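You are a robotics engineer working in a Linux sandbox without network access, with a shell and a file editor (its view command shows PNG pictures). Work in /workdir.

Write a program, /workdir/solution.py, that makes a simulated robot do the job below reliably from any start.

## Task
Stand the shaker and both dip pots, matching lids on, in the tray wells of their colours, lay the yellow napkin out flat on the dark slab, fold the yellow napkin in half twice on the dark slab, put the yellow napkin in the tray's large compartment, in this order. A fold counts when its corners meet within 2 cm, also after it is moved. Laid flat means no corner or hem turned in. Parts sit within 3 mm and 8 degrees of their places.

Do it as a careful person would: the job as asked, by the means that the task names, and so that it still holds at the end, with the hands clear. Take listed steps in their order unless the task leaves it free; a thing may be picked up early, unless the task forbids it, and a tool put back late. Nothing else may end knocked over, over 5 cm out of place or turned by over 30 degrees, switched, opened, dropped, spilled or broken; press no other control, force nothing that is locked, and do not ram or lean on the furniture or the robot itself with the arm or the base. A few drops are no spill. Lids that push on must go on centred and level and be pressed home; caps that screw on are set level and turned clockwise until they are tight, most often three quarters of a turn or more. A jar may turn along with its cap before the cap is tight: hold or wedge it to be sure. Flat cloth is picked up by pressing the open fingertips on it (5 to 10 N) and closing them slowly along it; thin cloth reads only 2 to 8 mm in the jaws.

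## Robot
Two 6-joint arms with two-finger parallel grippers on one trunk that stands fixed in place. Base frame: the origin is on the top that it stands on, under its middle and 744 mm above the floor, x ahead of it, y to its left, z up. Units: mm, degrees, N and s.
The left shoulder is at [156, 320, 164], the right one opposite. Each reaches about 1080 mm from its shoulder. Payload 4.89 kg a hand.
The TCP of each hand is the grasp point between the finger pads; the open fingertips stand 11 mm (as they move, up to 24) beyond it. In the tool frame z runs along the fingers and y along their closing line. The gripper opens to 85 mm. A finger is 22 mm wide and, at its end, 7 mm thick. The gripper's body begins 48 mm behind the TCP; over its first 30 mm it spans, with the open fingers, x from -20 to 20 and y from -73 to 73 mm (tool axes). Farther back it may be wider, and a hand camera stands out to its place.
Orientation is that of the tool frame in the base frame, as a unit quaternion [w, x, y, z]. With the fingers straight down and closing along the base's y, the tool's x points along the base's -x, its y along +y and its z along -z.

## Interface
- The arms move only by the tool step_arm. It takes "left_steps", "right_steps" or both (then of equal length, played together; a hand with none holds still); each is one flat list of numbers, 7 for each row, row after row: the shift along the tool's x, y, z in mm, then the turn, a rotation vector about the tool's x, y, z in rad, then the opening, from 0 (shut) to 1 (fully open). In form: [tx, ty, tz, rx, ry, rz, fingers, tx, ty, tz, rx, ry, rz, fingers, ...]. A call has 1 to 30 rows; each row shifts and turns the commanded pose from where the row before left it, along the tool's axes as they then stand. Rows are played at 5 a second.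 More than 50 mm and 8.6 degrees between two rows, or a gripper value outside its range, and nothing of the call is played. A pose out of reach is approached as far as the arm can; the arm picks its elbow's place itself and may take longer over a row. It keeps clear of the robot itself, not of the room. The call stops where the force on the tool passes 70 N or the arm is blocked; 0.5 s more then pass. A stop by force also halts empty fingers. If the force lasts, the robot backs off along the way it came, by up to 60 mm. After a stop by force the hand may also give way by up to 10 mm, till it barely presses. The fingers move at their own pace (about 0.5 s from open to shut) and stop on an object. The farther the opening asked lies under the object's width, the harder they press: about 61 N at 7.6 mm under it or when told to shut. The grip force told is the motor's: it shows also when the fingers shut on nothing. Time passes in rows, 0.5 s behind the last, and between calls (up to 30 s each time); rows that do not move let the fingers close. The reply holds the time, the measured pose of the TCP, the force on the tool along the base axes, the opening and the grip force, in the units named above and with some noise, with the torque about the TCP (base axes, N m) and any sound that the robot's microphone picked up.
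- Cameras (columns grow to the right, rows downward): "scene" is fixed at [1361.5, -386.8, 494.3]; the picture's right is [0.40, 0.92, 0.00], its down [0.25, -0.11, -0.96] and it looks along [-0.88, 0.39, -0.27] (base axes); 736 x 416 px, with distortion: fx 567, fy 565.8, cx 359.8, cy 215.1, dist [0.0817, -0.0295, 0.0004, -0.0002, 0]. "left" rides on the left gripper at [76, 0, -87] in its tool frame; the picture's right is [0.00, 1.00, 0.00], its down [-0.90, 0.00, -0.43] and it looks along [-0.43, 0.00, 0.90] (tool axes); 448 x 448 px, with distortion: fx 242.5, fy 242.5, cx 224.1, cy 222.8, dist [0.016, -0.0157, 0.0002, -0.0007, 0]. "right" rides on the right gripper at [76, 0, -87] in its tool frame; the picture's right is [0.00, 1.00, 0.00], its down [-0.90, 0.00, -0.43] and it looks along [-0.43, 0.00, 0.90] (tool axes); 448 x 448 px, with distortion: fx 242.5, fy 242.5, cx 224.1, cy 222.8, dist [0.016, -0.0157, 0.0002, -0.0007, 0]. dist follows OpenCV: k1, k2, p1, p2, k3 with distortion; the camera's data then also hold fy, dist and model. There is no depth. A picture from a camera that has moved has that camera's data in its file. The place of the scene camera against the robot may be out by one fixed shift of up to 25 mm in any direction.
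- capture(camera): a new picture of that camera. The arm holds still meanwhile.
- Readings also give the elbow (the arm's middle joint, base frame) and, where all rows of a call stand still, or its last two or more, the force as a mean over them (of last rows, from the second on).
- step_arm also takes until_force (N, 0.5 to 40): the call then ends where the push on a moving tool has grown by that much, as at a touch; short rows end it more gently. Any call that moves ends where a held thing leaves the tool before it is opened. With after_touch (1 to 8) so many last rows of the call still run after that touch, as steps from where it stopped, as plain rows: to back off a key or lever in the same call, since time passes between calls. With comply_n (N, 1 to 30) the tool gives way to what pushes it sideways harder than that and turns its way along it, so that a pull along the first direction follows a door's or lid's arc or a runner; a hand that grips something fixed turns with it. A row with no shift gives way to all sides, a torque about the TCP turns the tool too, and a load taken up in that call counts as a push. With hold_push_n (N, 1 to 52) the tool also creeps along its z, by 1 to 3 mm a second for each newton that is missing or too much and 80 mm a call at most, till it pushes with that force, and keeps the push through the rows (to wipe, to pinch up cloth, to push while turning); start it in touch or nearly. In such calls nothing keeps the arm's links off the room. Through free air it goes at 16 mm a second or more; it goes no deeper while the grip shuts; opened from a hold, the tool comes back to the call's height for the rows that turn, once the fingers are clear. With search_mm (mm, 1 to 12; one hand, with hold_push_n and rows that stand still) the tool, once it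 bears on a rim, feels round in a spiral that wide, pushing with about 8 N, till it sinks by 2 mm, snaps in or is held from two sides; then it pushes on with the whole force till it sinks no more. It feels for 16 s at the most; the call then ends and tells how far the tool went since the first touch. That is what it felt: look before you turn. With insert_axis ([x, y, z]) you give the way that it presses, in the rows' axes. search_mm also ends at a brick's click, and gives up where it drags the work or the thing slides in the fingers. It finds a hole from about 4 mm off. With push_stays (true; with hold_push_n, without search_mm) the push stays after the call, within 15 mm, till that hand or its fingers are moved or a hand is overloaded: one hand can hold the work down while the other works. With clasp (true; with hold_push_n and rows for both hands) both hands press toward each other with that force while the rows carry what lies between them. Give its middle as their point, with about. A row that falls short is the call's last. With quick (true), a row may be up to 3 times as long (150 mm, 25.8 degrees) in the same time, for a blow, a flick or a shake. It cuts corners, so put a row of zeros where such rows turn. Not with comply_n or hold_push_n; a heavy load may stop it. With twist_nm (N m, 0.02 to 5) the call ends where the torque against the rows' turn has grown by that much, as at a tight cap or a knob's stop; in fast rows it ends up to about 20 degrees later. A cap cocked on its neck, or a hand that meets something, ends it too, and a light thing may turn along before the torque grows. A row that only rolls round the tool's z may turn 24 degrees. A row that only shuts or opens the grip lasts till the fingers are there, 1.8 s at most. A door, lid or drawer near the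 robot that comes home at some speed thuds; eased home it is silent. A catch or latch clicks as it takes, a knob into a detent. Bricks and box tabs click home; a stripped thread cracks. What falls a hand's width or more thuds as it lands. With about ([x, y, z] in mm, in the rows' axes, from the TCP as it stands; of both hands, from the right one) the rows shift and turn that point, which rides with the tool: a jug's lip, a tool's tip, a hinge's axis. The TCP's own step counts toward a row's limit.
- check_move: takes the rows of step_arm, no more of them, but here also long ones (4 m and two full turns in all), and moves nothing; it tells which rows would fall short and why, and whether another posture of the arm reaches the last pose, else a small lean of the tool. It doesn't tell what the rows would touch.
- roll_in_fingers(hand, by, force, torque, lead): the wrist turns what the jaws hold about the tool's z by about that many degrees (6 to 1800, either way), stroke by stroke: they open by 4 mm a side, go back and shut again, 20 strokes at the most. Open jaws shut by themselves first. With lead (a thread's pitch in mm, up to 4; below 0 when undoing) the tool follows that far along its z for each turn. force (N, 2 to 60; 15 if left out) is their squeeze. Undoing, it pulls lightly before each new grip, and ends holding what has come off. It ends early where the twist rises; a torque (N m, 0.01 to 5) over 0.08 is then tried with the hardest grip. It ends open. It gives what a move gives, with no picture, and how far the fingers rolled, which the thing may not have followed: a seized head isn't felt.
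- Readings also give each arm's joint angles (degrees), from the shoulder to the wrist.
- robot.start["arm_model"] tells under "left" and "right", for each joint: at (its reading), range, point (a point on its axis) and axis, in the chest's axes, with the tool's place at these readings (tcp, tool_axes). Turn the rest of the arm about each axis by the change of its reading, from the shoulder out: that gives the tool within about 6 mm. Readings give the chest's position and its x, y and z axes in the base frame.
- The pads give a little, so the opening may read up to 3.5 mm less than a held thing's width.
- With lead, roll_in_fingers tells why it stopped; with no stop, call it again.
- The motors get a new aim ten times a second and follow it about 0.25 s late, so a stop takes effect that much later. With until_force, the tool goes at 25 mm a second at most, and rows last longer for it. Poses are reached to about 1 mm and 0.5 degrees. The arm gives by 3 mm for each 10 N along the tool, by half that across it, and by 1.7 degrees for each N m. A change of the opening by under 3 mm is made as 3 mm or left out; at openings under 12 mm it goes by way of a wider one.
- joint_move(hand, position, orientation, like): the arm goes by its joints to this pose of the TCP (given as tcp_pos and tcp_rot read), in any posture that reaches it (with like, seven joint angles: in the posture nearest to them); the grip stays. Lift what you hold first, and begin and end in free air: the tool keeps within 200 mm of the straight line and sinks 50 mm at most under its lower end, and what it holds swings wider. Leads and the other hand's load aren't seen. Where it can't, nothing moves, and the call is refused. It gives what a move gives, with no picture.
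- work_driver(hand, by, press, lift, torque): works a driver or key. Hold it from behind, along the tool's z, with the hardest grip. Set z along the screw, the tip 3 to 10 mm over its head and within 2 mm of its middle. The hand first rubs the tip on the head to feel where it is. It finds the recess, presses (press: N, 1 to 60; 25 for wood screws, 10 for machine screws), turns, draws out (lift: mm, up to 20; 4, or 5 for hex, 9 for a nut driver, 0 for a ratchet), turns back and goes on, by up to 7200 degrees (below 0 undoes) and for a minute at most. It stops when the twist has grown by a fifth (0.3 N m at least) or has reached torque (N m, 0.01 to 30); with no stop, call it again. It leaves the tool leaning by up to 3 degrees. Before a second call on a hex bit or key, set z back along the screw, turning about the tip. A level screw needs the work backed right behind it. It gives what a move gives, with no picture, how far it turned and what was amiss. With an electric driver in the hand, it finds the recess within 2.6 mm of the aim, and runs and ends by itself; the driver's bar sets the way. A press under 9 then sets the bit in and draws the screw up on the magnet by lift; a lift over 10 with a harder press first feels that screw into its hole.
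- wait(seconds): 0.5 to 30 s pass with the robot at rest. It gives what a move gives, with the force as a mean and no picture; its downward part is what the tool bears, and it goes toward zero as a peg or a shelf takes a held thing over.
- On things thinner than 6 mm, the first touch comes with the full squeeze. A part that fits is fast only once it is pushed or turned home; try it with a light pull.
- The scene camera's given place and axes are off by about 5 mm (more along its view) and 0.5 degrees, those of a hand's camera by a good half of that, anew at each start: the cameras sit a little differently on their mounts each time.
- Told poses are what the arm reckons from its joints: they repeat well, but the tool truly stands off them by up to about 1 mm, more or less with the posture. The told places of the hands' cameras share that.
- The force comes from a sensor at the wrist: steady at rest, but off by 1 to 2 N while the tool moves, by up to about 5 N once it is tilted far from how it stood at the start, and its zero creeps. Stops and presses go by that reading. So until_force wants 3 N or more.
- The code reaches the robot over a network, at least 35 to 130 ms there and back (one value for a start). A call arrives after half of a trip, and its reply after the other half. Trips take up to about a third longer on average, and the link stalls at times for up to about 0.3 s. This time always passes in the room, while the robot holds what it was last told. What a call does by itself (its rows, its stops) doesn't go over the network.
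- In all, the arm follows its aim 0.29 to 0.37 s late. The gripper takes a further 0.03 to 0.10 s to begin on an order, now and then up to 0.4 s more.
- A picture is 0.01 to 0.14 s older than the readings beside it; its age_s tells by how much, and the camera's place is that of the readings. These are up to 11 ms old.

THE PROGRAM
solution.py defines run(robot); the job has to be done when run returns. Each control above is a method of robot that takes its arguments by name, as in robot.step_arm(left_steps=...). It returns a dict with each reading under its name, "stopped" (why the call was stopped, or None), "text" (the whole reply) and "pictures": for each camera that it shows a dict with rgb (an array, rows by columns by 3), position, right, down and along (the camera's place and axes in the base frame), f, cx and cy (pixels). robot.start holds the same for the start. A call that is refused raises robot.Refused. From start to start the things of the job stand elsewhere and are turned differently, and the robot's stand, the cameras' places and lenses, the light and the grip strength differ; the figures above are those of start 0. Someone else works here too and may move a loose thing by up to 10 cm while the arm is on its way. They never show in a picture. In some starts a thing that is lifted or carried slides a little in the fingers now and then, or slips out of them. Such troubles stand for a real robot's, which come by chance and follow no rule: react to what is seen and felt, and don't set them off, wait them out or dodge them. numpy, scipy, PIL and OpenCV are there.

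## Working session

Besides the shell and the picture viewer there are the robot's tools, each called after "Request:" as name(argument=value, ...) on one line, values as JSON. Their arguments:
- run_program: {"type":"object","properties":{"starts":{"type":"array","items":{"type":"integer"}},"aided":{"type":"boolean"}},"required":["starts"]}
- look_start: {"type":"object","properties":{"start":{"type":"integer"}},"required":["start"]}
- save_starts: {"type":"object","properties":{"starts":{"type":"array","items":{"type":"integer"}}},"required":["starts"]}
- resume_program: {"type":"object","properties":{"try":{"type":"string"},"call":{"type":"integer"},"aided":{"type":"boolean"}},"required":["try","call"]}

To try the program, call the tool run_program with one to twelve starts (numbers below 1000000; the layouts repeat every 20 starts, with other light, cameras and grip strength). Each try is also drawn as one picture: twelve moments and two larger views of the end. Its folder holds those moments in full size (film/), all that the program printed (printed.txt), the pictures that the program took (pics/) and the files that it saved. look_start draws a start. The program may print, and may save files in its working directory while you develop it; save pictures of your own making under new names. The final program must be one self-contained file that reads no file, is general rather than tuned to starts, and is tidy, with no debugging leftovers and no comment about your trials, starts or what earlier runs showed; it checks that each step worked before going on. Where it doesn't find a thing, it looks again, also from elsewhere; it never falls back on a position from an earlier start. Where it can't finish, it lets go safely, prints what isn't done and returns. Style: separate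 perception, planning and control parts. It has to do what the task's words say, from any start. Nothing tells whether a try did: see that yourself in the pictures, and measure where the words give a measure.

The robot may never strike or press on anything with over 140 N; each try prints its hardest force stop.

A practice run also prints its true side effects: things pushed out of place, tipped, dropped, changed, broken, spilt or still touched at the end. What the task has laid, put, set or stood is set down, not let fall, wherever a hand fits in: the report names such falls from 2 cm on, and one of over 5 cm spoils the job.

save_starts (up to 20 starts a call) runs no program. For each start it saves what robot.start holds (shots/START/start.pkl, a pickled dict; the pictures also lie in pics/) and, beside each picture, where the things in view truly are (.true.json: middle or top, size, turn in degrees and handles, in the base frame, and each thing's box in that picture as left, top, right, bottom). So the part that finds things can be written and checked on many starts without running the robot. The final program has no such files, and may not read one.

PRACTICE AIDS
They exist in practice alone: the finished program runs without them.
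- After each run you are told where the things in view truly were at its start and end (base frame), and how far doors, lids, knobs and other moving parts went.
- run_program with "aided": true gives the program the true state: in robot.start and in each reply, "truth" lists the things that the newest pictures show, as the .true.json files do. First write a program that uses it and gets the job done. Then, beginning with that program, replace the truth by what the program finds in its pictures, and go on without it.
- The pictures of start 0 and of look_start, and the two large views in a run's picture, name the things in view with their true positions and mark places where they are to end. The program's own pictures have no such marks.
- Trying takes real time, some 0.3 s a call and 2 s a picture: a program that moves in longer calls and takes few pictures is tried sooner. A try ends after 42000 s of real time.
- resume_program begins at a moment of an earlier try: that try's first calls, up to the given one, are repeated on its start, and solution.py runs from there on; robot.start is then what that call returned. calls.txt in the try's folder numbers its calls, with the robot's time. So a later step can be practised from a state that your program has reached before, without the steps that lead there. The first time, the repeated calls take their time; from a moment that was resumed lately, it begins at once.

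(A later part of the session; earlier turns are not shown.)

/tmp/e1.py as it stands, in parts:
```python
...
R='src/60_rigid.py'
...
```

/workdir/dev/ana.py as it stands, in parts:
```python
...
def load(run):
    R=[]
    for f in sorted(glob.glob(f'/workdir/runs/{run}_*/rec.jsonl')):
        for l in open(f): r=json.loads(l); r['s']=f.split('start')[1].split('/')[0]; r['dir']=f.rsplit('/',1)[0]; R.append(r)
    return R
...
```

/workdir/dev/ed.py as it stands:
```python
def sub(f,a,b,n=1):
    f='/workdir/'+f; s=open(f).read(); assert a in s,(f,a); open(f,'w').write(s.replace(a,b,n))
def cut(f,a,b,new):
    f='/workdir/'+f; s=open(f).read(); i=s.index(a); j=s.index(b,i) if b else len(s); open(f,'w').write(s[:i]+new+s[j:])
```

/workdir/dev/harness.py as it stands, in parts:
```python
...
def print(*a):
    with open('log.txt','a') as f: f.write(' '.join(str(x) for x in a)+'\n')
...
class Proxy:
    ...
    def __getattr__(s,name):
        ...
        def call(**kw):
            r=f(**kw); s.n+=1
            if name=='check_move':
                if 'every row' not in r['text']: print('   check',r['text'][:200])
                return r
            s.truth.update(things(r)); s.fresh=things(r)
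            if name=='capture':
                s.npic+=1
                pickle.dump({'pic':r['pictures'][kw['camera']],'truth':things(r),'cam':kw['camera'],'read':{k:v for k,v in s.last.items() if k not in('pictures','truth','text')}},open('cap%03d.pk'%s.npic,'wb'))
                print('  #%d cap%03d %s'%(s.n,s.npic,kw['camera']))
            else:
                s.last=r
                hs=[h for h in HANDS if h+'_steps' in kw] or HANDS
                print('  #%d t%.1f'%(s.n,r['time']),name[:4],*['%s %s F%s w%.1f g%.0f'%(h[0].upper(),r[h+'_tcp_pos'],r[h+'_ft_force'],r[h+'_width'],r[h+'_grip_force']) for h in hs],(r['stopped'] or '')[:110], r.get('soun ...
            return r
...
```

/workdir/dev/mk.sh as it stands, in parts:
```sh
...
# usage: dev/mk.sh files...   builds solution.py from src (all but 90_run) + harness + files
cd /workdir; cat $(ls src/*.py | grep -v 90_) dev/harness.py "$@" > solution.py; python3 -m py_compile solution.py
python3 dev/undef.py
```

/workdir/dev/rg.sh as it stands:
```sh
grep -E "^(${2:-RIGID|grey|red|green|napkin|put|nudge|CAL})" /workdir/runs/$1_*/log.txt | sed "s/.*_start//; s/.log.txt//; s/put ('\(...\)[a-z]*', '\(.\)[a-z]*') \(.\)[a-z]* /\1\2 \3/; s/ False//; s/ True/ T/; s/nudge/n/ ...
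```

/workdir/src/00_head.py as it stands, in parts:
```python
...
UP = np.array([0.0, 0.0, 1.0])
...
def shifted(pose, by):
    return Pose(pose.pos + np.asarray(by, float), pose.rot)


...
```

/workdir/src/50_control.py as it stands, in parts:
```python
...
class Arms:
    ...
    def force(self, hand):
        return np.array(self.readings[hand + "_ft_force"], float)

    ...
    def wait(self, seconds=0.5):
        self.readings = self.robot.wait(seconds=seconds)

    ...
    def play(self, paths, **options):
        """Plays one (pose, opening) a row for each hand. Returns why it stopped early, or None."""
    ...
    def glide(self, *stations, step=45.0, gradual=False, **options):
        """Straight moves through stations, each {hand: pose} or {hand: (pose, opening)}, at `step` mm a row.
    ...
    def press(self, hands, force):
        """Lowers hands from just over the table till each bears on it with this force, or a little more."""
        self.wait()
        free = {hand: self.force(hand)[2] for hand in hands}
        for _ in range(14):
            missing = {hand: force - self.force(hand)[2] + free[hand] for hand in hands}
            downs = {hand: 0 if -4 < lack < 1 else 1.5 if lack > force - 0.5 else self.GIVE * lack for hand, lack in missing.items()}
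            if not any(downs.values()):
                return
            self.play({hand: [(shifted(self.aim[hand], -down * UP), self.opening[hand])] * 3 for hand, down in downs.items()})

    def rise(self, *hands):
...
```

```bash
cd /workdir; grep -H "passed its limit" runs/0[2-4]*/log.txt | sed 's/runs.//; s/.log.txt//' | cut -c1-230; ls -d runs/0[2-4]* | wc -l; grep -h "^ *58[2-9] \|^ *590 " runs/040_start2656/calls.txt | cut -c1-400 | head; python3 - <<'E'
import re,glob
for f in sorted(glob.glob('/workdir/runs/0[3-4]*/log.txt')):
    for l in open(f):
        for m in re.finditer(r'F\[(.*?)\]',l):
            v=[float(x) for x in m[1].split(',')]
            if max(map(abs,v))>30: print(f[14:28],l[:170].rstrip())
E
```

```text
023_start354:  #378 t715.1 step L [219.3, 159.8, 25.8] F[1.3, 0.1, 2.0] w2.4 g5 R [491.4, 133.0, 25.2] F[-0.7, 0.2, 1.6] w2.4 g4 stopped in row 3 (left hand): the force on the tool passed its limit at 85 N (the readings are from a
023_start358:  #233 t401.0 step L [191.7, 135.4, 16.4] F[1.0, -0.6, -0.3] w2.4 g8 R [481.9, 120.7, 16.5] F[-0.6, 0.1, 1.1] w2.0 g31 stopped in row 3 (left hand): the force on the tool passed its limit at 82 N (the readings are fro
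023_start358:  #493 t880.9 step L [189.7, 135.0, 17.0] F[0.4, -0.5, 0.6] w3.3 g21 R [483.3, 120.0, 16.5] F[0.4, -0.6, 1.9] w2.0 g17 stopped in row 3 (left hand): the force on the tool passed its limit at 82 N (the readings are fro
023_start359:  #103 t195.0 step L [216.1, 153.5, 18.3] F[0.6, -0.8, -0.2] w1.9 g12 R [186.3, -134.1, 16.0] F[0.2, 0.7, 0.8] w1.9 g27 stopped in row 3 (right hand): the force on the tool passed its limit at 83 N (the readings are f
023_start359:  #124 t225.2 step L [233.2, 152.4, 16.0] F[-0.1, -1.0, 0.8] w1.9 g10 R [195.2, -130.3, 15.9] F[0.2, 1.2, 1.0] w1.9 g16 stopped in row 2 (left hand): the force on the tool passed its limit at 89 N (the readings are fr
023_start359:  #330 t592.1 step L [453.6, -112.6, 16.1] F[0.0, -0.1, -0.1] w2.3 g8 R [172.0, -139.1, 16.2] F[0.2, 0.5, 1.0] w2.3 g10 stopped in row 1 (right hand): the force on the tool passed its limit at 82 N (the readings are f
023_start378:  #143 t255.7 step L [199.6, 134.9, 16.3] F[1.3, -1.1, 11.8] w2.1 g15 R [474.3, 123.3, 17.2] F[-1.1, 0.2, 1.1] w2.1 g22 stopped in row 3 (left hand): the force on the tool passed its limit at 87 N (the readings are fr
024_start405:  #157 t306.4 step L [254.5, 159.7, 21.1] F[0.8, -1.1, 1.1] w1.6 g0 R [198.2, -73.8, 20.5] F[1.3, 1.2, 1.1] w2.0 g30 stopped in row 2 (right hand): the force on the tool passed its limit at 107 N (the readings are fro
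024_start405:  #322 t638.1 step L [197.9, 145.9, 21.4] F[-0.2, -0.6, 0.6] w1.6 g10 R [172.8, -70.8, 21.7] F[0.6, 0.1, 2.5] w2.0 g30 stopped in row 2 (right hand): the force on the tool passed its limit at 143 N (the readings are f
024_start405:  #323 t639.2 step L [197.9, 145.8, 21.1] F[0.0, -0.2, 1.9] w1.6 g10 R [173.0, -71.1, 20.0] F[2.5, 3.2, 3.5] w2.0 g30 stopped in row 1 (right hand): the force on the tool passed its limit at 120 N (the readings are fr
024_start405:  #324 t639.9 step L [197.9, 145.8, 21.4] F[0.1, -0.7, 0.1] w1.6 g10 R [173.2, -70.6, 20.0] F[0.7, 0.0, 2.9] w2.0 g30 stopped in row 1 (right hand): the force on the tool passed its limit at 70 N (the readings are fro
024_start405:TROUBLE a move with the napkin stopped in row 1 (right hand): the force on the tool passed its limit at 70 N (the readings are from after the stop); the commanded pose is now the measured one
024_start405:  #582 t1169.3 step L [283.8, 146.1, 20.7] F[0.3, -1.5, 1.1] w2.0 g30 R [221.5, -113.1, 20.5] F[1.0, 0.9, 2.1] w1.6 g27 stopped in row 2 (right hand): the force on the tool passed its limit at 103 N (the readings are 
024_start425:  #504 t1037.6 step L [352.6, 151.8, 19.8] F[2.0, -0.2, 3.1] w0.0 g55 R [412.2, 62.6, 19.8] F[-0.7, 0.4, 2.6] w0.0 g55 stopped in row 2 (left hand): the force on the tool passed its limit at 70 N (the readings are fro
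024_start439:  #624 t1310.2 step L [282.3, 85.9, 18.2] F[-0.7, 0.0, 7.0] w2.0 g84 R [302.8, -57.4, 15.9] F[0.4, -0.2, 1.3] w2.0 g83 stopped in row 2 (left hand): the force on the tool passed its limit at 76 N (the readings are fro
028_start401:  #90 t179.0 step L [193.2, 209.1, 23.4] F[-0.6, 0.3, 2.1] w8.0 g0 R [183.5, -12.3, 22.5] F[-0.1, -0.2, 0.4] w7.2 g1 stopped in row 7 (left hand): the force on the tool passed its limit at 70 N (the readings are from 
028_start401:napkin: a move with the napkin stopped in row 7 (left hand): the force on the tool passed its limit at 70 N (the readings are from after the stop); the commanded pose is now the measured one
029_start336:  #154 t318.9 step L [311.5, -87.3, 24.5] F[2.0, -1.0, 0.8] w12.9 g0 R [237.8, -200.8, 23.1] F[0.1, 0.7, 0.6] w12.2 g0 stopped in row 4 (right hand): the force on the tool passed its limit at 90 N (the readings are fr
029_start336:napkin: a move with the napkin stopped in row 4 (right hand): the force on the tool passed its limit at 90 N (the readings are from after the stop); the commanded pose is now the measured one
029_start401:  #80 t147.6 step L [188.4, 144.6, 24.3] F[1.9, -0.2, 1.4] w1.9 g22 R [401.7, 141.4, 24.2] F[0.3, 0.2, 0.6] w1.9 g28 stopped in row 1 (left hand): the force on the tool passed its limit at 82 N (the readings are from 
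031_start720:  #187 t388.4 step L [258.9, 318.5, 31.4] F[-0.2, 0.7, 2.3] w45.1 g0 R [428.4, 190.5, 30.0] F[-0.2, 0.8, -0.2] w45.1 g0 stopped in row 8 (left hand): the force on the tool passed its limit at 70 N (the readings are fr
031_start720:napkin: a move stopped in row 8 (left hand): the force on the tool passed its limit at 70 N (the readings are from after the stop); the commanded pose is now the measured one
031_start765:  #144 t300.6 step L [560.6, 70.5, -0.1] F[-0.4, 2.3, -2.5] w55.7 g0 R [542.0, -49.7, 21.3] F[3.9, 3.9, 0.3] w48.1 g0 stopped in row 8 (left hand): the force on the tool passed its limit at 86 N (the readings are from
031_start765:napkin: a move stopped in row 8 (left hand): the force on the tool passed its limit at 86 N (the readings are from after the stop); the commanded pose is now the measured one
031_start802:  #295 t617.8 step L [240.3, 192.0, 24.0] F[-0.5, 0.2, 2.6] w25.9 g0 R [177.5, 23.6, 23.0] F[-0.7, -0.7, 0.3] w25.6 g0 stopped in row 3 (left hand): the force on the tool passed its limit at 70 N (the readings are fro
031_start802:napkin: a move with the napkin stopped in row 3 (left hand): the force on the tool passed its limit at 70 N (the readings are from after the stop); the commanded pose is now the measured one
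031_start848:  #156 t371.0 step L [524.5, 61.4, 20.7] F[2.1, 0.5, 0.9] w52.4 g1 R [516.5, -56.3, 1.8] F[0.2, 0.1, -3.2] w58.4 g0 stopped in row 7 (right hand): the force on the tool passed its limit at 83 N (the readings are from 
031_start848:napkin: a move stopped in row 7 (right hand): the force on the tool passed its limit at 83 N (the readings are from after the stop); the commanded pose is now the measured one
031_start848:  #171 t398.9 step L [526.8, 64.6, 23.5] F[0.2, 0.8, -0.9] w48.0 g1 R [521.6, -55.1, -0.1] F[8.3, -1.0, -6.3] w47.2 g15 stopped in row 8 (right hand): the force on the tool passed its limit at 95 N (the readings are f
031_start848:napkin: a move stopped in row 8 (right hand): the force on the tool passed its limit at 95 N (the readings are from after the stop); the commanded pose is now the measured one
031_start848:  #185 t427.6 step L [525.7, 66.4, -0.1] F[-0.3, -0.3, -3.0] w49.2 g0 R [521.8, -49.2, 22.4] F[1.2, -0.2, -0.8] w48.4 g0 stopped in row 8 (left hand): the force on the tool passed its limit at 82 N (the readings are f
031_start848:napkin: a move stopped in row 8 (left hand): the force on the tool passed its limit at 82 N (the readings are from after the stop); the commanded pose is now the measured one
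031_start892:  #141 t289.8 step L [535.7, 84.3, -1.1] F[2.5, 0.1, -3.5] w57.8 g3 R [535.4, -33.7, 18.1] F[-1.3, -0.6, 1.5] w47.9 g0 stopped in row 8 (left hand): the force on the tool passed its limit at 88 N (the readings are fro
031_start892:napkin: a move stopped in row 8 (left hand): the force on the tool passed its limit at 88 N (the readings are from after the stop); the commanded pose is now the measured one
031_start917:  #136 t292.4 step L [554.6, 85.9, 26.0] F[-1.2, -0.5, -0.2] w47.5 g0 R [546.1, -34.1, 4.4] F[-0.5, 0.5, 0.5] w54.0 g0 stopped in row 8 (right hand): the force on the tool passed its limit at 82 N (the readings are fr
031_start917:napkin: a move stopped in row 8 (right hand): the force on the tool passed its limit at 82 N (the readings are from after the stop); the commanded pose is now the measured one
031_start917:  #151 t326.3 step L [550.6, 87.0, 4.7] F[-1.7, -1.9, -4.3] w53.2 g1 R [548.0, -31.5, 26.0] F[0.1, -0.1, 1.3] w48.0 g0 stopped in row 8 (left hand): the force on the tool passed its limit at 84 N (the readings are fro
031_start917:napkin: a move stopped in row 8 (left hand): the force on the tool passed its limit at 84 N (the readings are from after the stop); the commanded pose is now the measured one
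031_start939:  #151 t332.9 step L [543.8, 64.3, 13.9] F[2.9, 0.5, -3.1] w53.3 g0 R [528.9, -59.2, -4.4] F[0.3, -0.5, -1.3] w57.7 g0 stopped in row 7 (right hand): the force on the tool passed its limit at 77 N (the readings are fr
031_start939:napkin: a move stopped in row 7 (right hand): the force on the tool passed its limit at 77 N (the readings are from after the stop); the commanded pose is now the measured one
033_start1241:  #249 t447.4 step L [152.2, 195.0, 24.3] F[0.2, -1.0, 6.9] w10.4 g0 R [165.6, -69.4, 23.5] F[-2.4, -2.1, 9.4] w10.4 g0 stopped in row 3 (left hand): the force on the tool passed its limit at 76 N (the readings are f
033_start1328:  #501 t1097.4 step L [205.5, 80.6, 22.1] F[0.4, 0.5, -0.8] w2.0 g25 R [280.9, -63.3, 23.6] F[-2.1, 0.5, 1.7] w2.4 g24 stopped in row 7 (left hand): the force on the tool passed its limit at 75 N (the readings are fr
033_start1328:napkin: a move with the napkin stopped in row 7 (left hand): the force on the tool passed its limit at 75 N (the readings are from after the stop); the commanded pose is now the measured one
034_start1441:  #569 t1044.8 step L [316.9, 454.7, 31.9] F[1.5, -1.8, 16.2] w13.2 g9 stopped in row 1 (left hand): the force on the tool passed its limit at 336 N (the readings are from after the 
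034_start1441:napkin: a move with the napkin stopped in row 1 (left hand): the force on the tool passed its limit at 336 N (the readings are from after the stop); the commanded pose is now the measured one
034_start1460:  #331 t673.8 step L [281.8, 251.0, 21.1] F[0.5, 0.0, 0.4] w9.9 g0 R [467.8, 126.2, 22.1] F[0.0, 0.2, 1.3] w10.3 g0 stopped in row 3 (left hand): the force on the tool passed its limit at 81 N (the readings are from 
034_start1619:  #444 t940.3 step L [311.9, 402.0, 27.8] F[1.4, -0.9, 11.3] w16.1 g10 stopped in row 1 (left hand): the force on the tool passed its limit at 133 N (the readings are from after the 
034_start1619:napkin: a move with the napkin stopped in row 1 (left hand): the force on the tool passed its limit at 133 N (the readings are from after the stop); the commanded pose is now the measured one
034_start1655:  #202 t370.3 step L [485.1, -137.1, 17.0] F[-1.0, 1.0, 0.7] w10.5 g0 R [219.0, -164.5, 17.0] F[1.0, 0.2, 3.0] w10.5 g0 stopped in row 3 (right hand): the force on the tool passed its limit at 74 N (the readings are 
034_start1655:  #309 t588.5 step L [481.0, -137.6, 17.1] F[-0.7, 0.3, 0.4] w10.5 g0 R [222.6, -164.1, 17.4] F[0.9, 0.7, 1.0] w10.5 g0 stopped in row 3 (right hand): the force on the tool passed its limit at 70 N (the readings are 
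035_start1680:  #384 t686.8 step L [489.2, 139.0, 9.1] F[1.4, -3.7, -3.8] w85.3 g2 R [354.0, -90.4, 26.9] F[-0.8, 2.5, 0.0] w84.8 g0 stopped in row 10 (left hand): the force on the tool passed its limit at 81 N (the readings are f
035_start1680:napkin: a move with the napkin stopped in row 10 (left hand): the force on the tool passed its limit at 81 N (the readings are from after the stop); the commanded pose is now the measured one
035_start1680:  #400 t721.7 step L [490.8, 141.4, 9.2] F[1.4, -2.9, -4.6] w85.3 g1 R [352.7, -92.8, 26.3] F[-0.1, 2.1, 0.5] w85.3 g0 stopped in row 10 (left hand): the force on the tool passed its limit at 89 N (the readings are f
035_start1680:napkin: a move with the napkin stopped in row 10 (left hand): the force on the tool passed its limit at 89 N (the readings are from after the stop); the commanded pose is now the measured one
035_start1680:  #416 t756.1 step L [490.2, 139.7, 9.6] F[1.7, -2.3, -5.5] w85.3 g2 R [352.7, -93.3, 26.2] F[-0.6, 2.4, 0.4] w85.3 g0 stopped in row 9 (left hand): the force on the tool passed its limit at 89 N (the readings are fr
035_start1680:napkin: a move with the napkin stopped in row 9 (left hand): the force on the tool passed its limit at 89 N (the readings are from after the stop); the commanded pose is now the measured one
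035_start1680:  #431 t789.4 step L [490.4, 140.8, 9.1] F[0.5, -2.5, -3.6] w85.3 g1 R [351.4, -93.1, 27.0] F[-0.3, 3.2, -0.2] w85.3 g0 stopped in row 9 (left hand): the force on the tool passed its limit at 90 N (the readings are f
035_start1680:napkin: a move with the napkin stopped in row 9 (left hand): the force on the tool passed its limit at 90 N (the readings are from after the stop); the commanded pose is now the measured one
035_start1680:  #446 t822.5 step L [490.2, 140.1, 9.2] F[1.2, -2.4, -4.9] w85.3 g1 R [351.6, -93.0, 27.7] F[-1.1, 2.8, 0.2] w85.3 g0 stopped in row 10 (left hand): the force on the tool passed its limit at 86 N (the readings are f
035_start1680:napkin: a move with the napkin stopped in row 10 (left hand): the force on the tool passed its limit at 86 N (the readings are from after the stop); the commanded pose is now the measured one
035_start1680:  #461 t855.4 step L [490.1, 139.8, 9.6] F[1.4, -2.6, -5.1] w85.3 g1 R [352.2, -93.6, 25.9] F[-0.7, 2.5, 0.4] w85.3 g0 stopped in row 9 (left hand): the force on the tool passed its limit at 82 N (the readings are fr
035_start1680:napkin: a move with the napkin stopped in row 9 (left hand): the force on the tool passed its limit at 82 N (the readings are from after the stop); the commanded pose is now the measured one
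035_start1680:  #476 t888.4 step L [491.1, 139.9, 10.0] F[1.6, -3.7, -5.1] w85.3 g2 R [351.5, -94.6, 26.3] F[-1.0, 2.7, -0.4] w85.3 g0 stopped in row 9 (left hand): the force on the tool passed its limit at 89 N (the readings are 
035_start1680:napkin: a move with the napkin stopped in row 9 (left hand): the force on the tool passed its limit at 89 N (the readings are from after the stop); the commanded pose is now the measured one
035_start1680:  #491 t923.8 step L [491.2, 140.2, 10.0] F[1.0, -2.8, -3.8] w85.3 g0 R [351.3, -94.0, 27.7] F[-0.4, 2.8, -0.7] w85.3 g0 stopped in row 10 (left hand): the force on the tool passed its limit at 86 N (the readings are
035_start1680:napkin: a move with the napkin stopped in row 10 (left hand): the force on the tool passed its limit at 86 N (the readings are from after the stop); the commanded pose is now the measured one
035_start1680:  #506 t957.3 step L [490.0, 139.4, 9.3] F[0.7, -3.4, -4.5] w85.3 g3 R [352.3, -93.3, 25.6] F[-1.2, 2.6, 0.3] w85.3 g0 stopped in row 9 (left hand): the force on the tool passed its limit at 89 N (the readings are fr
035_start1680:napkin: a move with the napkin stopped in row 9 (left hand): the force on the tool passed its limit at 89 N (the readings are from after the stop); the commanded pose is now the measured one
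035_start1680:  #522 t991.7 step L [491.1, 140.9, 9.8] F[0.7, -2.7, -4.5] w85.3 g2 R [352.6, -93.9, 27.9] F[-1.3, 3.3, 0.2] w84.8 g0 stopped in row 10 (left hand): the force on the tool passed its limit at 88 N (the readings are f
035_start1680:napkin: a move with the napkin stopped in row 10 (left hand): the force on the tool passed its limit at 88 N (the readings are from after the stop); the commanded pose is now the measured one
040_start2656:  #587 t1313.7 step L [334.9, -50.2, 22.3] F[-0.5, -1.0, 0.8] w10.4 g0 R [326.5, -271.9, 22.4] F[-1.2, 0.4, -1.1] w10.4 g0 stopped in row 3 (right hand): the force on the tool passed its limit at 91 N (the readings a
219
582 1307.1 s step_arm
583 1308.3 s step_arm
584 1309.6 s step_arm
585 1311.0 s step_arm
586 1312.3 s step_arm
587 1313.7 s step_arm
588 1315.0 s step_arm
589 1316.2 s step_arm
590 1317.5 s step_arm
031_start892/l   #143 t291.8 step R [548.2, -35.3, 9.7] F[39.2, 2.3, -28.0] w14.9 g27 stopped in row 1 (right hand): the force on the tool changed by as much as was asked; the commanded
031_start917/l   #137 t293.4 step L [566.9, 85.8, 17.7] F[39.2, -5.5, -30.0] w13.2 g27 stopped in row 2 (left hand): the force on the tool changed by as much as was asked; the commanded
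032_start960/l   #426 t857.6 step L [224.3, 282.0, 22.3] F[-5.0, -1.3, 33.6] w9.2 g0 R [424.5, 160.2, 21.5] F[-0.3, -0.7, 4.7] w10.4 g0
032_start960/l   #432 t865.7 step L [224.3, 281.9, 22.0] F[-8.5, -2.3, 59.1] w9.2 g0 R [424.6, 160.3, 21.5] F[-0.4, -0.4, 4.5] w10.4 g0
032_start996/l   #443 t935.9 step R [139.8, -149.6, 23.4] F[-6.2, -11.3, 58.8] w1.6 g25
033_start1283/   #200 t388.1 step L [169.8, 151.1, 22.3] F[-10.3, 8.3, 74.5] w9.6 g0 R [178.1, -111.9, 21.4] F[-0.3, -0.5, 1.5] w9.6 g0
033_start1307/   #542 t1065.6 step L [459.9, -181.4, 19.1] F[-0.1, -1.0, 9.3] w2.0 g10 R [285.5, -195.6, 16.9] F[-7.1, -3.5, 36.0] w2.0 g17
033_start1350/   #212 t423.0 step L [171.7, 112.2, 22.3] F[-0.8, 1.1, 13.7] w9.2 g0 R [130.0, -150.2, 22.3] F[-4.1, -6.9, 33.5] w10.5 g0
033_start1350/   #378 t766.2 step L [169.7, 101.9, 23.7] F[1.1, -0.6, 2.7] w10.5 g0 R [131.2, -140.3, 22.4] F[-4.3, -6.5, 33.7] w10.5 g1
033_start1350/   #515 t1056.1 step L [172.1, 115.1, 22.2] F[-5.5, 8.1, 46.7] w10.1 g0 R [129.4, -153.7, 22.5] F[-2.2, -3.4, 23.7] w10.1 g1
034_start1460/   #334 t677.5 step L [282.2, 250.6, 20.6] F[-26.9, 5.5, 108.5] w9.9 g1 R [468.0, 126.3, 21.8] F[1.1, 0.4, 3.5] w10.3 g0
034_start1460/   #359 t719.5 step L [282.6, 251.0, 20.3] F[-22.6, 3.6, 91.6] w9.9 g1 R [472.3, 131.1, 21.8] F[1.1, 0.4, 7.5] w10.3 g1
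034_start1460/   #392 t780.1 step L [281.4, 251.3, 20.7] F[-5.7, 0.3, 43.7] w10.3 g1 R [472.7, 132.6, 21.8] F[0.4, -0.8, 7.0] w10.3 g0
034_start1576/   #344 t706.6 step L [336.4, -40.4, 22.0] F[-1.2, 1.7, 14.5] w9.2 g1 R [323.3, -270.4, 22.2] F[-3.5, -0.1, 37.9] w9.9 g2
034_start1619/   #283 t598.4 step L [208.0, 128.7, 17.1] F[-6.9, 4.4, 38.1] w10.1 g0 R [477.8, 99.6, 16.2] F[-1.2, 0.3, 5.2] w9.4 g0
034_start1655/   #255 t478.9 step L [176.6, 114.9, 15.7] F[0.5, 1.0, 11.1] w9.4 g1 R [205.6, -154.5, 17.3] F[-5.1, -0.9, 32.5] w9.4 g0
034_start1655/   #362 t695.8 step L [176.6, 112.1, 15.4] F[-3.7, 5.5, 32.8] w9.4 g0 R [204.2, -147.6, 17.5] F[-2.0, -1.1, 9.8] w10.5 g0
034_start1655/   #471 t917.9 step L [172.5, 146.7, 16.4] F[-8.0, 5.9, 44.5] w10.5 g0 R [201.7, -128.4, 16.9] F[0.2, 0.6, 0.8] w10.1 g0
035_start1680/   #386 t688.7 step R [374.3, -102.2, 8.8] F[24.5, -9.3, -33.1] w12.4 g20 stopped in row 2 (right hand): the force on the tool changed by as much as was asked; the command
035_start1680/   #402 t723.6 step R [373.4, -104.8, 9.5] F[23.0, -10.5, -34.7] w12.0 g22 stopped in row 2 (right hand): the force on the tool changed by as much as was asked; the comman
035_start1680/   #418 t758.0 step R [372.4, -104.8, 8.8] F[26.6, -11.4, -39.5] w12.8 g24 stopped in row 2 (right hand): the force on the tool changed by as much as was asked; the comman
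035_start1680/   #433 t791.2 step R [372.5, -105.6, 9.1] F[25.0, -12.0, -36.6] w11.5 g24 stopped in row 2 (right hand): the force on the tool changed by as much as was asked; the comman
035_start1680/   #448 t824.4 step R [372.8, -105.8, 9.9] F[23.6, -11.0, -35.7] w10.7 g22 stopped in row 2 (right hand): the force on the tool changed by as much as was asked; the comman
035_start1680/   #463 t857.3 step R [372.5, -105.4, 8.7] F[29.4, -12.9, -43.4] w12.4 g28 stopped in row 2 (right hand): the force on the tool changed by as much as was asked; the comman
035_start1680/   #478 t890.3 step R [371.8, -106.6, 8.2] F[30.1, -14.2, -44.2] w12.0 g28 stopped in row 2 (right hand): the force on the tool changed by as much as was asked; the comman
035_start1680/   #493 t925.7 step R [371.9, -106.1, 9.6] F[32.6, -16.7, -50.0] w12.0 g32 stopped in row 2 (right hand): the force on the tool changed by as much as was asked; the comman
035_start1680/   #508 t959.1 step R [372.7, -105.2, 8.0] F[21.1, -9.8, -32.8] w12.0 g20 stopped in row 2 (right hand): the force on the tool changed by as much as was asked; the command
035_start1680/   #524 t993.6 step R [372.4, -105.4, 10.2] F[32.0, -14.9, -47.7] w12.8 g30 stopped in row 2 (right hand): the force on the tool changed by as much as was asked; the comma
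037_start1996/   #312 t618.5 step L [343.5, -43.9, 22.1] F[-0.9, 0.5, 4.6] w9.1 g0 R [327.5, -269.9, 22.3] F[-8.4, -0.9, 33.9] w9.1 g0
037_start1996/   #318 t626.9 step L [343.4, -43.9, 22.1] F[-0.6, 0.1, 5.5] w9.1 g0 R [328.1, -269.6, 22.1] F[-13.1, 0.1, 60.5] w9.6 g2
039_start2400/   #206 t445.5 step L [357.8, 201.2, 21.0] F[-6.0, 1.1, 37.1] w9.6 g0 R [239.0, 10.0, 21.7] F[-0.2, 1.2, 4.6] w10.4 g0
039_start2421/   #201 t421.1 step L [359.0, 210.9, 22.5] F[-5.6, 1.2, 30.2] w9.5 g0 R [355.4, -11.8, 22.9] F[0.2, 0.4, 3.4] w10.4 g0
039_start2616/   #213 t451.5 step L [335.9, -23.6, 22.4] F[-0.8, -0.7, 1.1] w10.4 g0 R [326.6, -247.4, 22.0] F[-9.8, -1.6, 42.7] w9.2 g0
040_start2640/   #692 t1522.2 step L [358.6, 214.1, 21.1] F[-4.9, 0.3, 33.9] w9.5 g0 R [244.2, 18.9, 21.1] F[0.8, 1.9, 6.1] w9.2 g0
040_start2656/   #589 t1316.2 step L [335.0, -50.0, 21.8] F[-0.4, -0.4, 5.9] w9.9 g0 R [327.0, -271.9, 21.9] F[-16.8, -0.3, 68.3] w10.7 g1
040_start2661/   #582 t1223.0 step L [359.5, 213.9, 22.6] F[-5.6, 2.6, 30.3] w9.9 g0 R [353.8, -8.7, 22.6] F[-0.8, -0.8, 4.1] w10.5 g0
```

```bash
cd /workdir; cat > dev/an21.py <<'E'
import re,glob,json,sys,collections,numpy as np
D=collections.defaultdict(list)
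for run in sys.argv[1:]:
  for d in sorted(glob.glob('/workdir/runs/%s_*'%run)):
    try: R=[json.loads(l) for l in open(d+'/rec.jsonl')]
    except FileNotFoundError: continue
    L=[(float(m[1]),l) for l in open(d+'/log.txt') for m in [re.match(r'  #\d+ t([\d.]+)',l)] if m]
    for a,b in zip(R,R[1:]):
        if b.get('kind') in('Slide','Spread','Trail'):
            for h,hold in b['holds'].items():
                F=[abs(float(m[1])) for t,l in L if a['t']<t<b['t'] for m in re.finditer(h[0].upper()+r' \[[^\]]*\] F\[[^,]*,[^,]*,([^\]]*)\]',l)]
                D[b['kind'],b['stage'],len(b['holds']),hold[2]].append(round(max(F)))
for k in sorted(D): v=sorted(D[k]); print(k,len(v),'med',v[len(v)//2],'top',v[-6:])
E
python3 dev/an21.py 034 035 036 037 039 040
```

```text
('Slide', 0, 1, 0) 7 med 9 top [9, 9, 9, 9, 10, 11]
('Slide', 0, 2, 0) 178 med 8 top [22, 22, 22, 22, 24, 25]
('Slide', 1, 1, 0) 3 med 11 top [11, 11, 12]
('Slide', 1, 1, 15) 2 med 10 top [9, 10]
('Slide', 1, 2, 0) 128 med 7 top [15, 16, 18, 20, 23, 27]
('Slide', 2, 2, -15) 2 med 9 top [8, 9]
('Slide', 2, 2, 0) 111 med 10 top [43, 44, 60, 68, 92, 108]
('Slide', 2, 2, 15) 1 med 6 top [6]
('Slide', 3, 1, 0) 101 med 10 top [15, 15, 15, 15, 16, 17]
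('Spread', 0, 2, -30) 38 med 6 top [8, 8, 8, 10, 10, 11]
('Spread', 0, 2, -15) 52 med 6 top [8, 9, 9, 11, 12, 14]
('Spread', 0, 2, 0) 40 med 7 top [11, 14, 15, 16, 20, 20]
('Spread', 0, 2, 15) 10 med 6 top [6, 6, 7, 8, 8, 11]
('Spread', 0, 2, 30) 6 med 8 top [5, 6, 7, 8, 8, 8]
('Trail', 0, 1, -30) 2 med 8 top [5, 8]
('Trail', 0, 1, 0) 4 med 9 top [6, 6, 9, 11]
('Trail', 0, 1, 15) 3 med 8 top [6, 8, 11]
('Trail', 2, 1, 0) 1 med 6 top [6]
```

```bash
cd /workdir; f(){ sed -n "/#$2 t/,/#$3 t/p" runs/$1/log.txt | grep -o "$4 \[[^]]*\] F\[[^]]*\] w[0-9.]*" | sed 's/^. \[[^,]*, [^,]*, /z/; s/\] F\[[^,]*, [^,]*,/ F/; s/\] w.*/;/' | tr '\n' ' '; echo; }; f 037_start1996 306 324 R; f 039_start2400 200 214 L; f 039_start2421 195 210 L;  f 039_start2616 207 222 R; f 040_start2640 686 700 L; f 040_start2661 576 592 L; f 034_start1460 324 342 L
```

```text
z25.2 F 0.6; z25.3 F 0.8; z24.3 F 0.4; z22.7 F 0.8; z22.6 F 1.9; z22.5 F 1.4; z22.3 F 33.9; z24.3 F 0.4; z22.9 F 0.6; z22.5 F 1.3; z22.8 F 2.1; z22.5 F 2.8; z22.1 F 60.5; z30.3 F -0.2; z28.8 F -0.1; z27.7 F -0.4; z22.2 F 5.8; z22.4 F 4.9; z163.1 F 0.6; z162.9 F 0.5; z368.1 F 0.0; z150.1 F 0.6; z-10.9 F 0.2; z44.6 F -0.4; z24.0 F 0.0; z23.8 F 0.2; z79.5 F 0.0; z31.8 F 6.0; z31.3 F 0.3; z40.2 F -0.6; z45.8 F -0.4; z165.1 F 0.1; z165.2 F -0.1; z229.0 F 0.7; z366.7 F 0.1; z366.6 F 0.4; z228.3 F 0.8; z151.6 F 0.2; z-9.6 F 0.2; z45.5 F 0.1; z23.3 F 0.7; z23.4 F 1.3; z251.1 F -0.2; z251.9 F 0.4; z43.5 F 1.0; z28.9 F 3.5; z36.6 F 0.3; z58.6 F 0.5; z165.1 F -0.4; z165.0 F 0.2; z229.1 F 0.0; z294.1 F 0.4; 
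z21.1 F 3.6; z21.2 F 1.9; z21.1 F 7.7; z21.2 F 3.7; z21.2 F 4.5; z21.2 F 4.7; z21.0 F 37.1; z23.2 F 0.7; z21.3 F 1.3; z21.2 F 3.3; z21.1 F 4.8; z21.0 F 14.8; z21.3 F 5.6; z21.2 F 5.8; z21.4 F 10.6; 
z23.0 F 1.5; z22.8 F 3.4; z22.8 F 3.5; z22.9 F 2.2; z22.7 F 3.3; z22.7 F 3.5; z22.5 F 30.2; z22.9 F 5.4; z22.7 F 4.7; z22.8 F 14.0; z160.8 F 0.0; z160.8 F 0.1; z409.2 F -0.1; z152.4 F 1.3; z-8.0 F 4.4; z47.8 F 3.1; z25.4 F 4.6; z25.3 F 4.3; z81.9 F 0.0; z29.4 F -1.8; z38.6 F -2.4; z46.8 F -1.4; z47.7 F 0.9; z167.3 F 0.9; z167.3 F 0.6; z365.1 F 0.3; z390.9 F 1.5; z391.9 F 1.5; z181.8 F 1.0; z414.5 F 0.5; z414.5 F 0.4; z414.5 F 0.3; z391.0 F 1.5; z392.5 F 1.3; z366.3 F 0.8; z181.7 F 1.7; z219.4 F 1.6; z225.7 F -0.5; z218.9 F -0.1; z218.9 F -0.6; z218.9 F -0.3; z391.5 F 0.3; z392.6 F 0.8; z181.9 F 0.5; z219.9 F 1.0; z415.3 F -0.1; z224.9 F 1.1; z190.8 F 0.3; z184.4 F 0.2; z61.8 F 0.4; z35.7 F 0.6; z36.1 F 1.9; z62.2 F -0.2; z85.8 F 0.8; z85.8 F 1.0; z153.9 F 0.1; z153.9 F 0.0; z393.3 F 1.0; z393.3 F -0.9; z182.2 F -0.2; z203.7 F -0.5; z497.9 F 0.2; z226.6 F 1.9; z191.1 F 0.4; z185.1 F 0.8; z62.4 F 0.5; z37.1 F 0.5; z37.5 F 1.5; z62.2 F -1.1; z84.0 F -0.9; z69.1 F -0.1; z70.6 F -0.9; z48.0 F -0.7; z50.1 F -0.7; z43.4 F -0.2; z43.3 F 0.5; z190.4 F 0.1; z189.8 F 0.6; z414.6 F -0.1; z414.6 F -0.1; z414.6 F 0.2; z392.7 F 1.2; z392.2 F 1.2; z182.2 F 0.8; z202.6 F 1.0; z217.9 F 0.0; z414.7 F 0.0; z225.4 F 1.7; z414.5 F -0.3; z498.0 F 0.7; z498.0 F 0.7; z498.0 F 0.4; z391.8 F 0.9; z392.4 F 1.4; z182.2 F 1.6; z202.6 F 1.1; z219.6 F 0.7; z224.3 F -0.1; z223.3 F -0.1; z181.7 F 0.1; z63.4 F 0.4; z38.0 F 1.0; z38.2 F 0.5; z63.3 F -0.4; z83.4 F 0.0; z83.4 F -0.2; z152.2 F -0.1; z152.5 F 0.3; z392.4 F -1.0; z391.5 F 0.2; z181.6 F 1.2; z202.2 F 0.9; z170.6 F -0.1; z366.6 F -0.2; z414.9 F 0.3; z224.9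 F 0.7; z224.0 F 0.9; z181.9 F 0.5; z63.3 F 0.5; z37.4 F 1.1; z37.5 F 0.8; z63.0 F 0.2; z104.9 F -0.2; z105.5 F -0.3; z107.1 F -0.8; z78.0 F 1.2; z78.0 F 1.1; z222.8 F -0.2; z192.6 F 1.0; 
z165.4 F 0.2; z25.5 F 0.8; z25.8 F 0.6; z23.7 F 0.4; z22.7 F 0.7; z22.0 F 42.7; z28.8 F -0.6; z27.5 F 0.2; z25.6 F -0.2; z24.8 F -0.8; z22.7 F -0.1; z22.5 F 1.1; z22.4 F 1.6; z22.1 F 23.3; z22.3 F 5.1; 
z21.9 F 0.3; z21.6 F 2.1; z21.6 F 1.1; z21.6 F 1.3; z21.5 F 4.5; z21.5 F 2.6; z21.1 F 33.9; z23.7 F -0.5; z21.2 F 4.4; z21.5 F 4.4; z21.6 F 2.6; z163.4 F -0.9; z163.2 F -1.0; 
z25.4 F 0.8; z25.6 F 0.9; z23.7 F 1.0; z23.0 F 2.0; z22.9 F 4.4; z22.9 F 2.6; z22.6 F 30.3; z25.1 F 0.1; z24.2 F 0.4; z23.0 F 5.7; z23.1 F 1.7; z22.9 F -1.2; z22.9 F 12.1; z23.1 F 2.6; z23.0 F 2.3; z22.9 F 4.6; z23.0 F 6.5; 
z23.4 F 0.4; z23.6 F 0.8; z22.2 F 0.9; z21.1 F 1.6; z21.0 F -18.4; z21.1 F 0.4; z21.4 F 0.2; z20.9 F 2.2; z20.6 F 108.5; z40.8 F -0.3; z39.8 F 0.1; z37.8 F 0.6; z36.8 F 0.7; z34.7 F 0.5; z34.9 F 0.3; z164.8 F -0.4; 
```

```bash
cd /workdir; python3 - <<'E'
import pickle,glob
K=set()
for f in sorted(glob.glob('runs/040_start2656/cap*.pk'))[:60]:
    K|=set(pickle.load(open(f,'rb'))['read'])
print(K)
E
```

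```text
{'right_ft_force', 'left_ft_force', 'right_width', 'stopped', 'left_width', 'right_grip_force', 'left_mean force', 'left_tcp_pos', 'time', 'right_elbow', 'left_grip_force', 'left_elbow', 'left_tcp_rot', 'right_mean force', 'left_wrist_torque', 'right_tcp_rot', 'left_joint angles', 'right_joint angles', 'chest position', "right joints allow a turn about the tool's z of", 'chest axes', "left joints allow a turn about the tool's z of", 'right_wrist_torque', 'right_tcp_pos'}
```

```bash
cd /workdir; python3 - <<'E'
import pickle,glob
n=0
for f in sorted(glob.glob('runs/040_start2656/cap*.pk'))[:60]:
    r=pickle.load(open(f,'rb'))['read']
    if n<4 and 'left_mean force' in r: n+=1; print({k:v for k,v in r.items() if 'force' in k and 'grip' not in k})
E
grep -l "mean" runs/00*/printed.txt runs/00*/log.txt 2>/dev/null | head -3; grep -h -m2 "mean" runs/00*/printed.txt runs/00*/log.txt 2>/dev/null | cut -c1-300 | head
```

```text
{'left_ft_force': [-0.5, 0.0, 0.1], 'left_mean force': [-0.29, 0.15, 0.07], 'right_ft_force': [0.1, 0.4, -0.7], 'right_mean force': [-0.15, 0.72, -0.48]}
{'left_ft_force': [-0.3, 0.1, -0.1], 'left_mean force': [-0.37, 0.16, -0.19], 'right_ft_force': [0.4, 0.6, -0.6], 'right_mean force': [0.1, 0.44, -0.86]}
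{'left_ft_force': [-0.3, 0.0, 0.0], 'left_mean force': [-0.35, -0.01, 0.09], 'right_ft_force': [-1.0, 2.5, -1.2], 'right_mean force': [-1.02, 2.1, -1.16]}
{'left_ft_force': [-0.2, -0.1, 0.0], 'left_mean force': [-0.3, -0.03, 0.06], 'right_ft_force': [0.7, 1.7, -0.7], 'right_mean force': [0.64, 1.61, -0.89]}
runs/003_start1/printed.txt
left_mean force: [-1.09, 0.34, 7.36]
right_mean force: [-0.17, -0.17, -0.12]
```

```bash
cd /workdir; python3 - <<'E'
import sys; sys.path.insert(0,'dev')
from ed import *
sub('src/50_control.py','''        return np.array(self.readings[hand + "_ft_force"], float)''','''        """The force on a tool; a mean if it has stood still."""
        return np.array(self.readings.get(hand + "_mean force", self.readings[hand + "_ft_force"]), float)''')
sub('src/50_control.py','''            self.play({hand: [(shifted(self.aim[hand], -down * UP), self.opening[hand])] * 3 for hand, down in downs.items()})
''','''            self.glide({hand: shifted(self.aim[hand], -down * UP) for hand, down in downs.items()})
            self.wait()
''')
sub('dev/harness.py',"r[h+'_ft_force'],r[h+'_width'],r[h+'_grip_force'])","r[h+'_ft_force'],r[h+'_width'],r[h+'_grip_force'])+(' m%.1f'%r[h+'_mean force'][2] if name=='wait' and h+'_mean force' in r else '')")
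E
cat dev/naps2.py; python3 dev/naps2.py 040 1 '^in' 0:12
```

```text
"""python3 dev/naps2.py RUN scale tagregex a:b [startregex]"""
import itertools
from naps import *
a=sys.argv+[None]; sc=float(a[2]); ims=[]; lo,hi=map(int,a[4].split(':'))
for d in sorted(glob.glob('runs/%s_*'%a[1])):
    if a[5] and not re.search(a[5],d.split('start')[1]): continue
    ims+=[label(shot(s,c,v,sc),d.split('start')[1][-3:]+' '+c['tag']+' %d'%(100*c['truth']['yellow napkin']['lies_open'])) for s,c,v in itertools.islice(tagged(d,a[3]),lo,hi)]
mont(ims,int(1700//ims[0].shape[1]))
```

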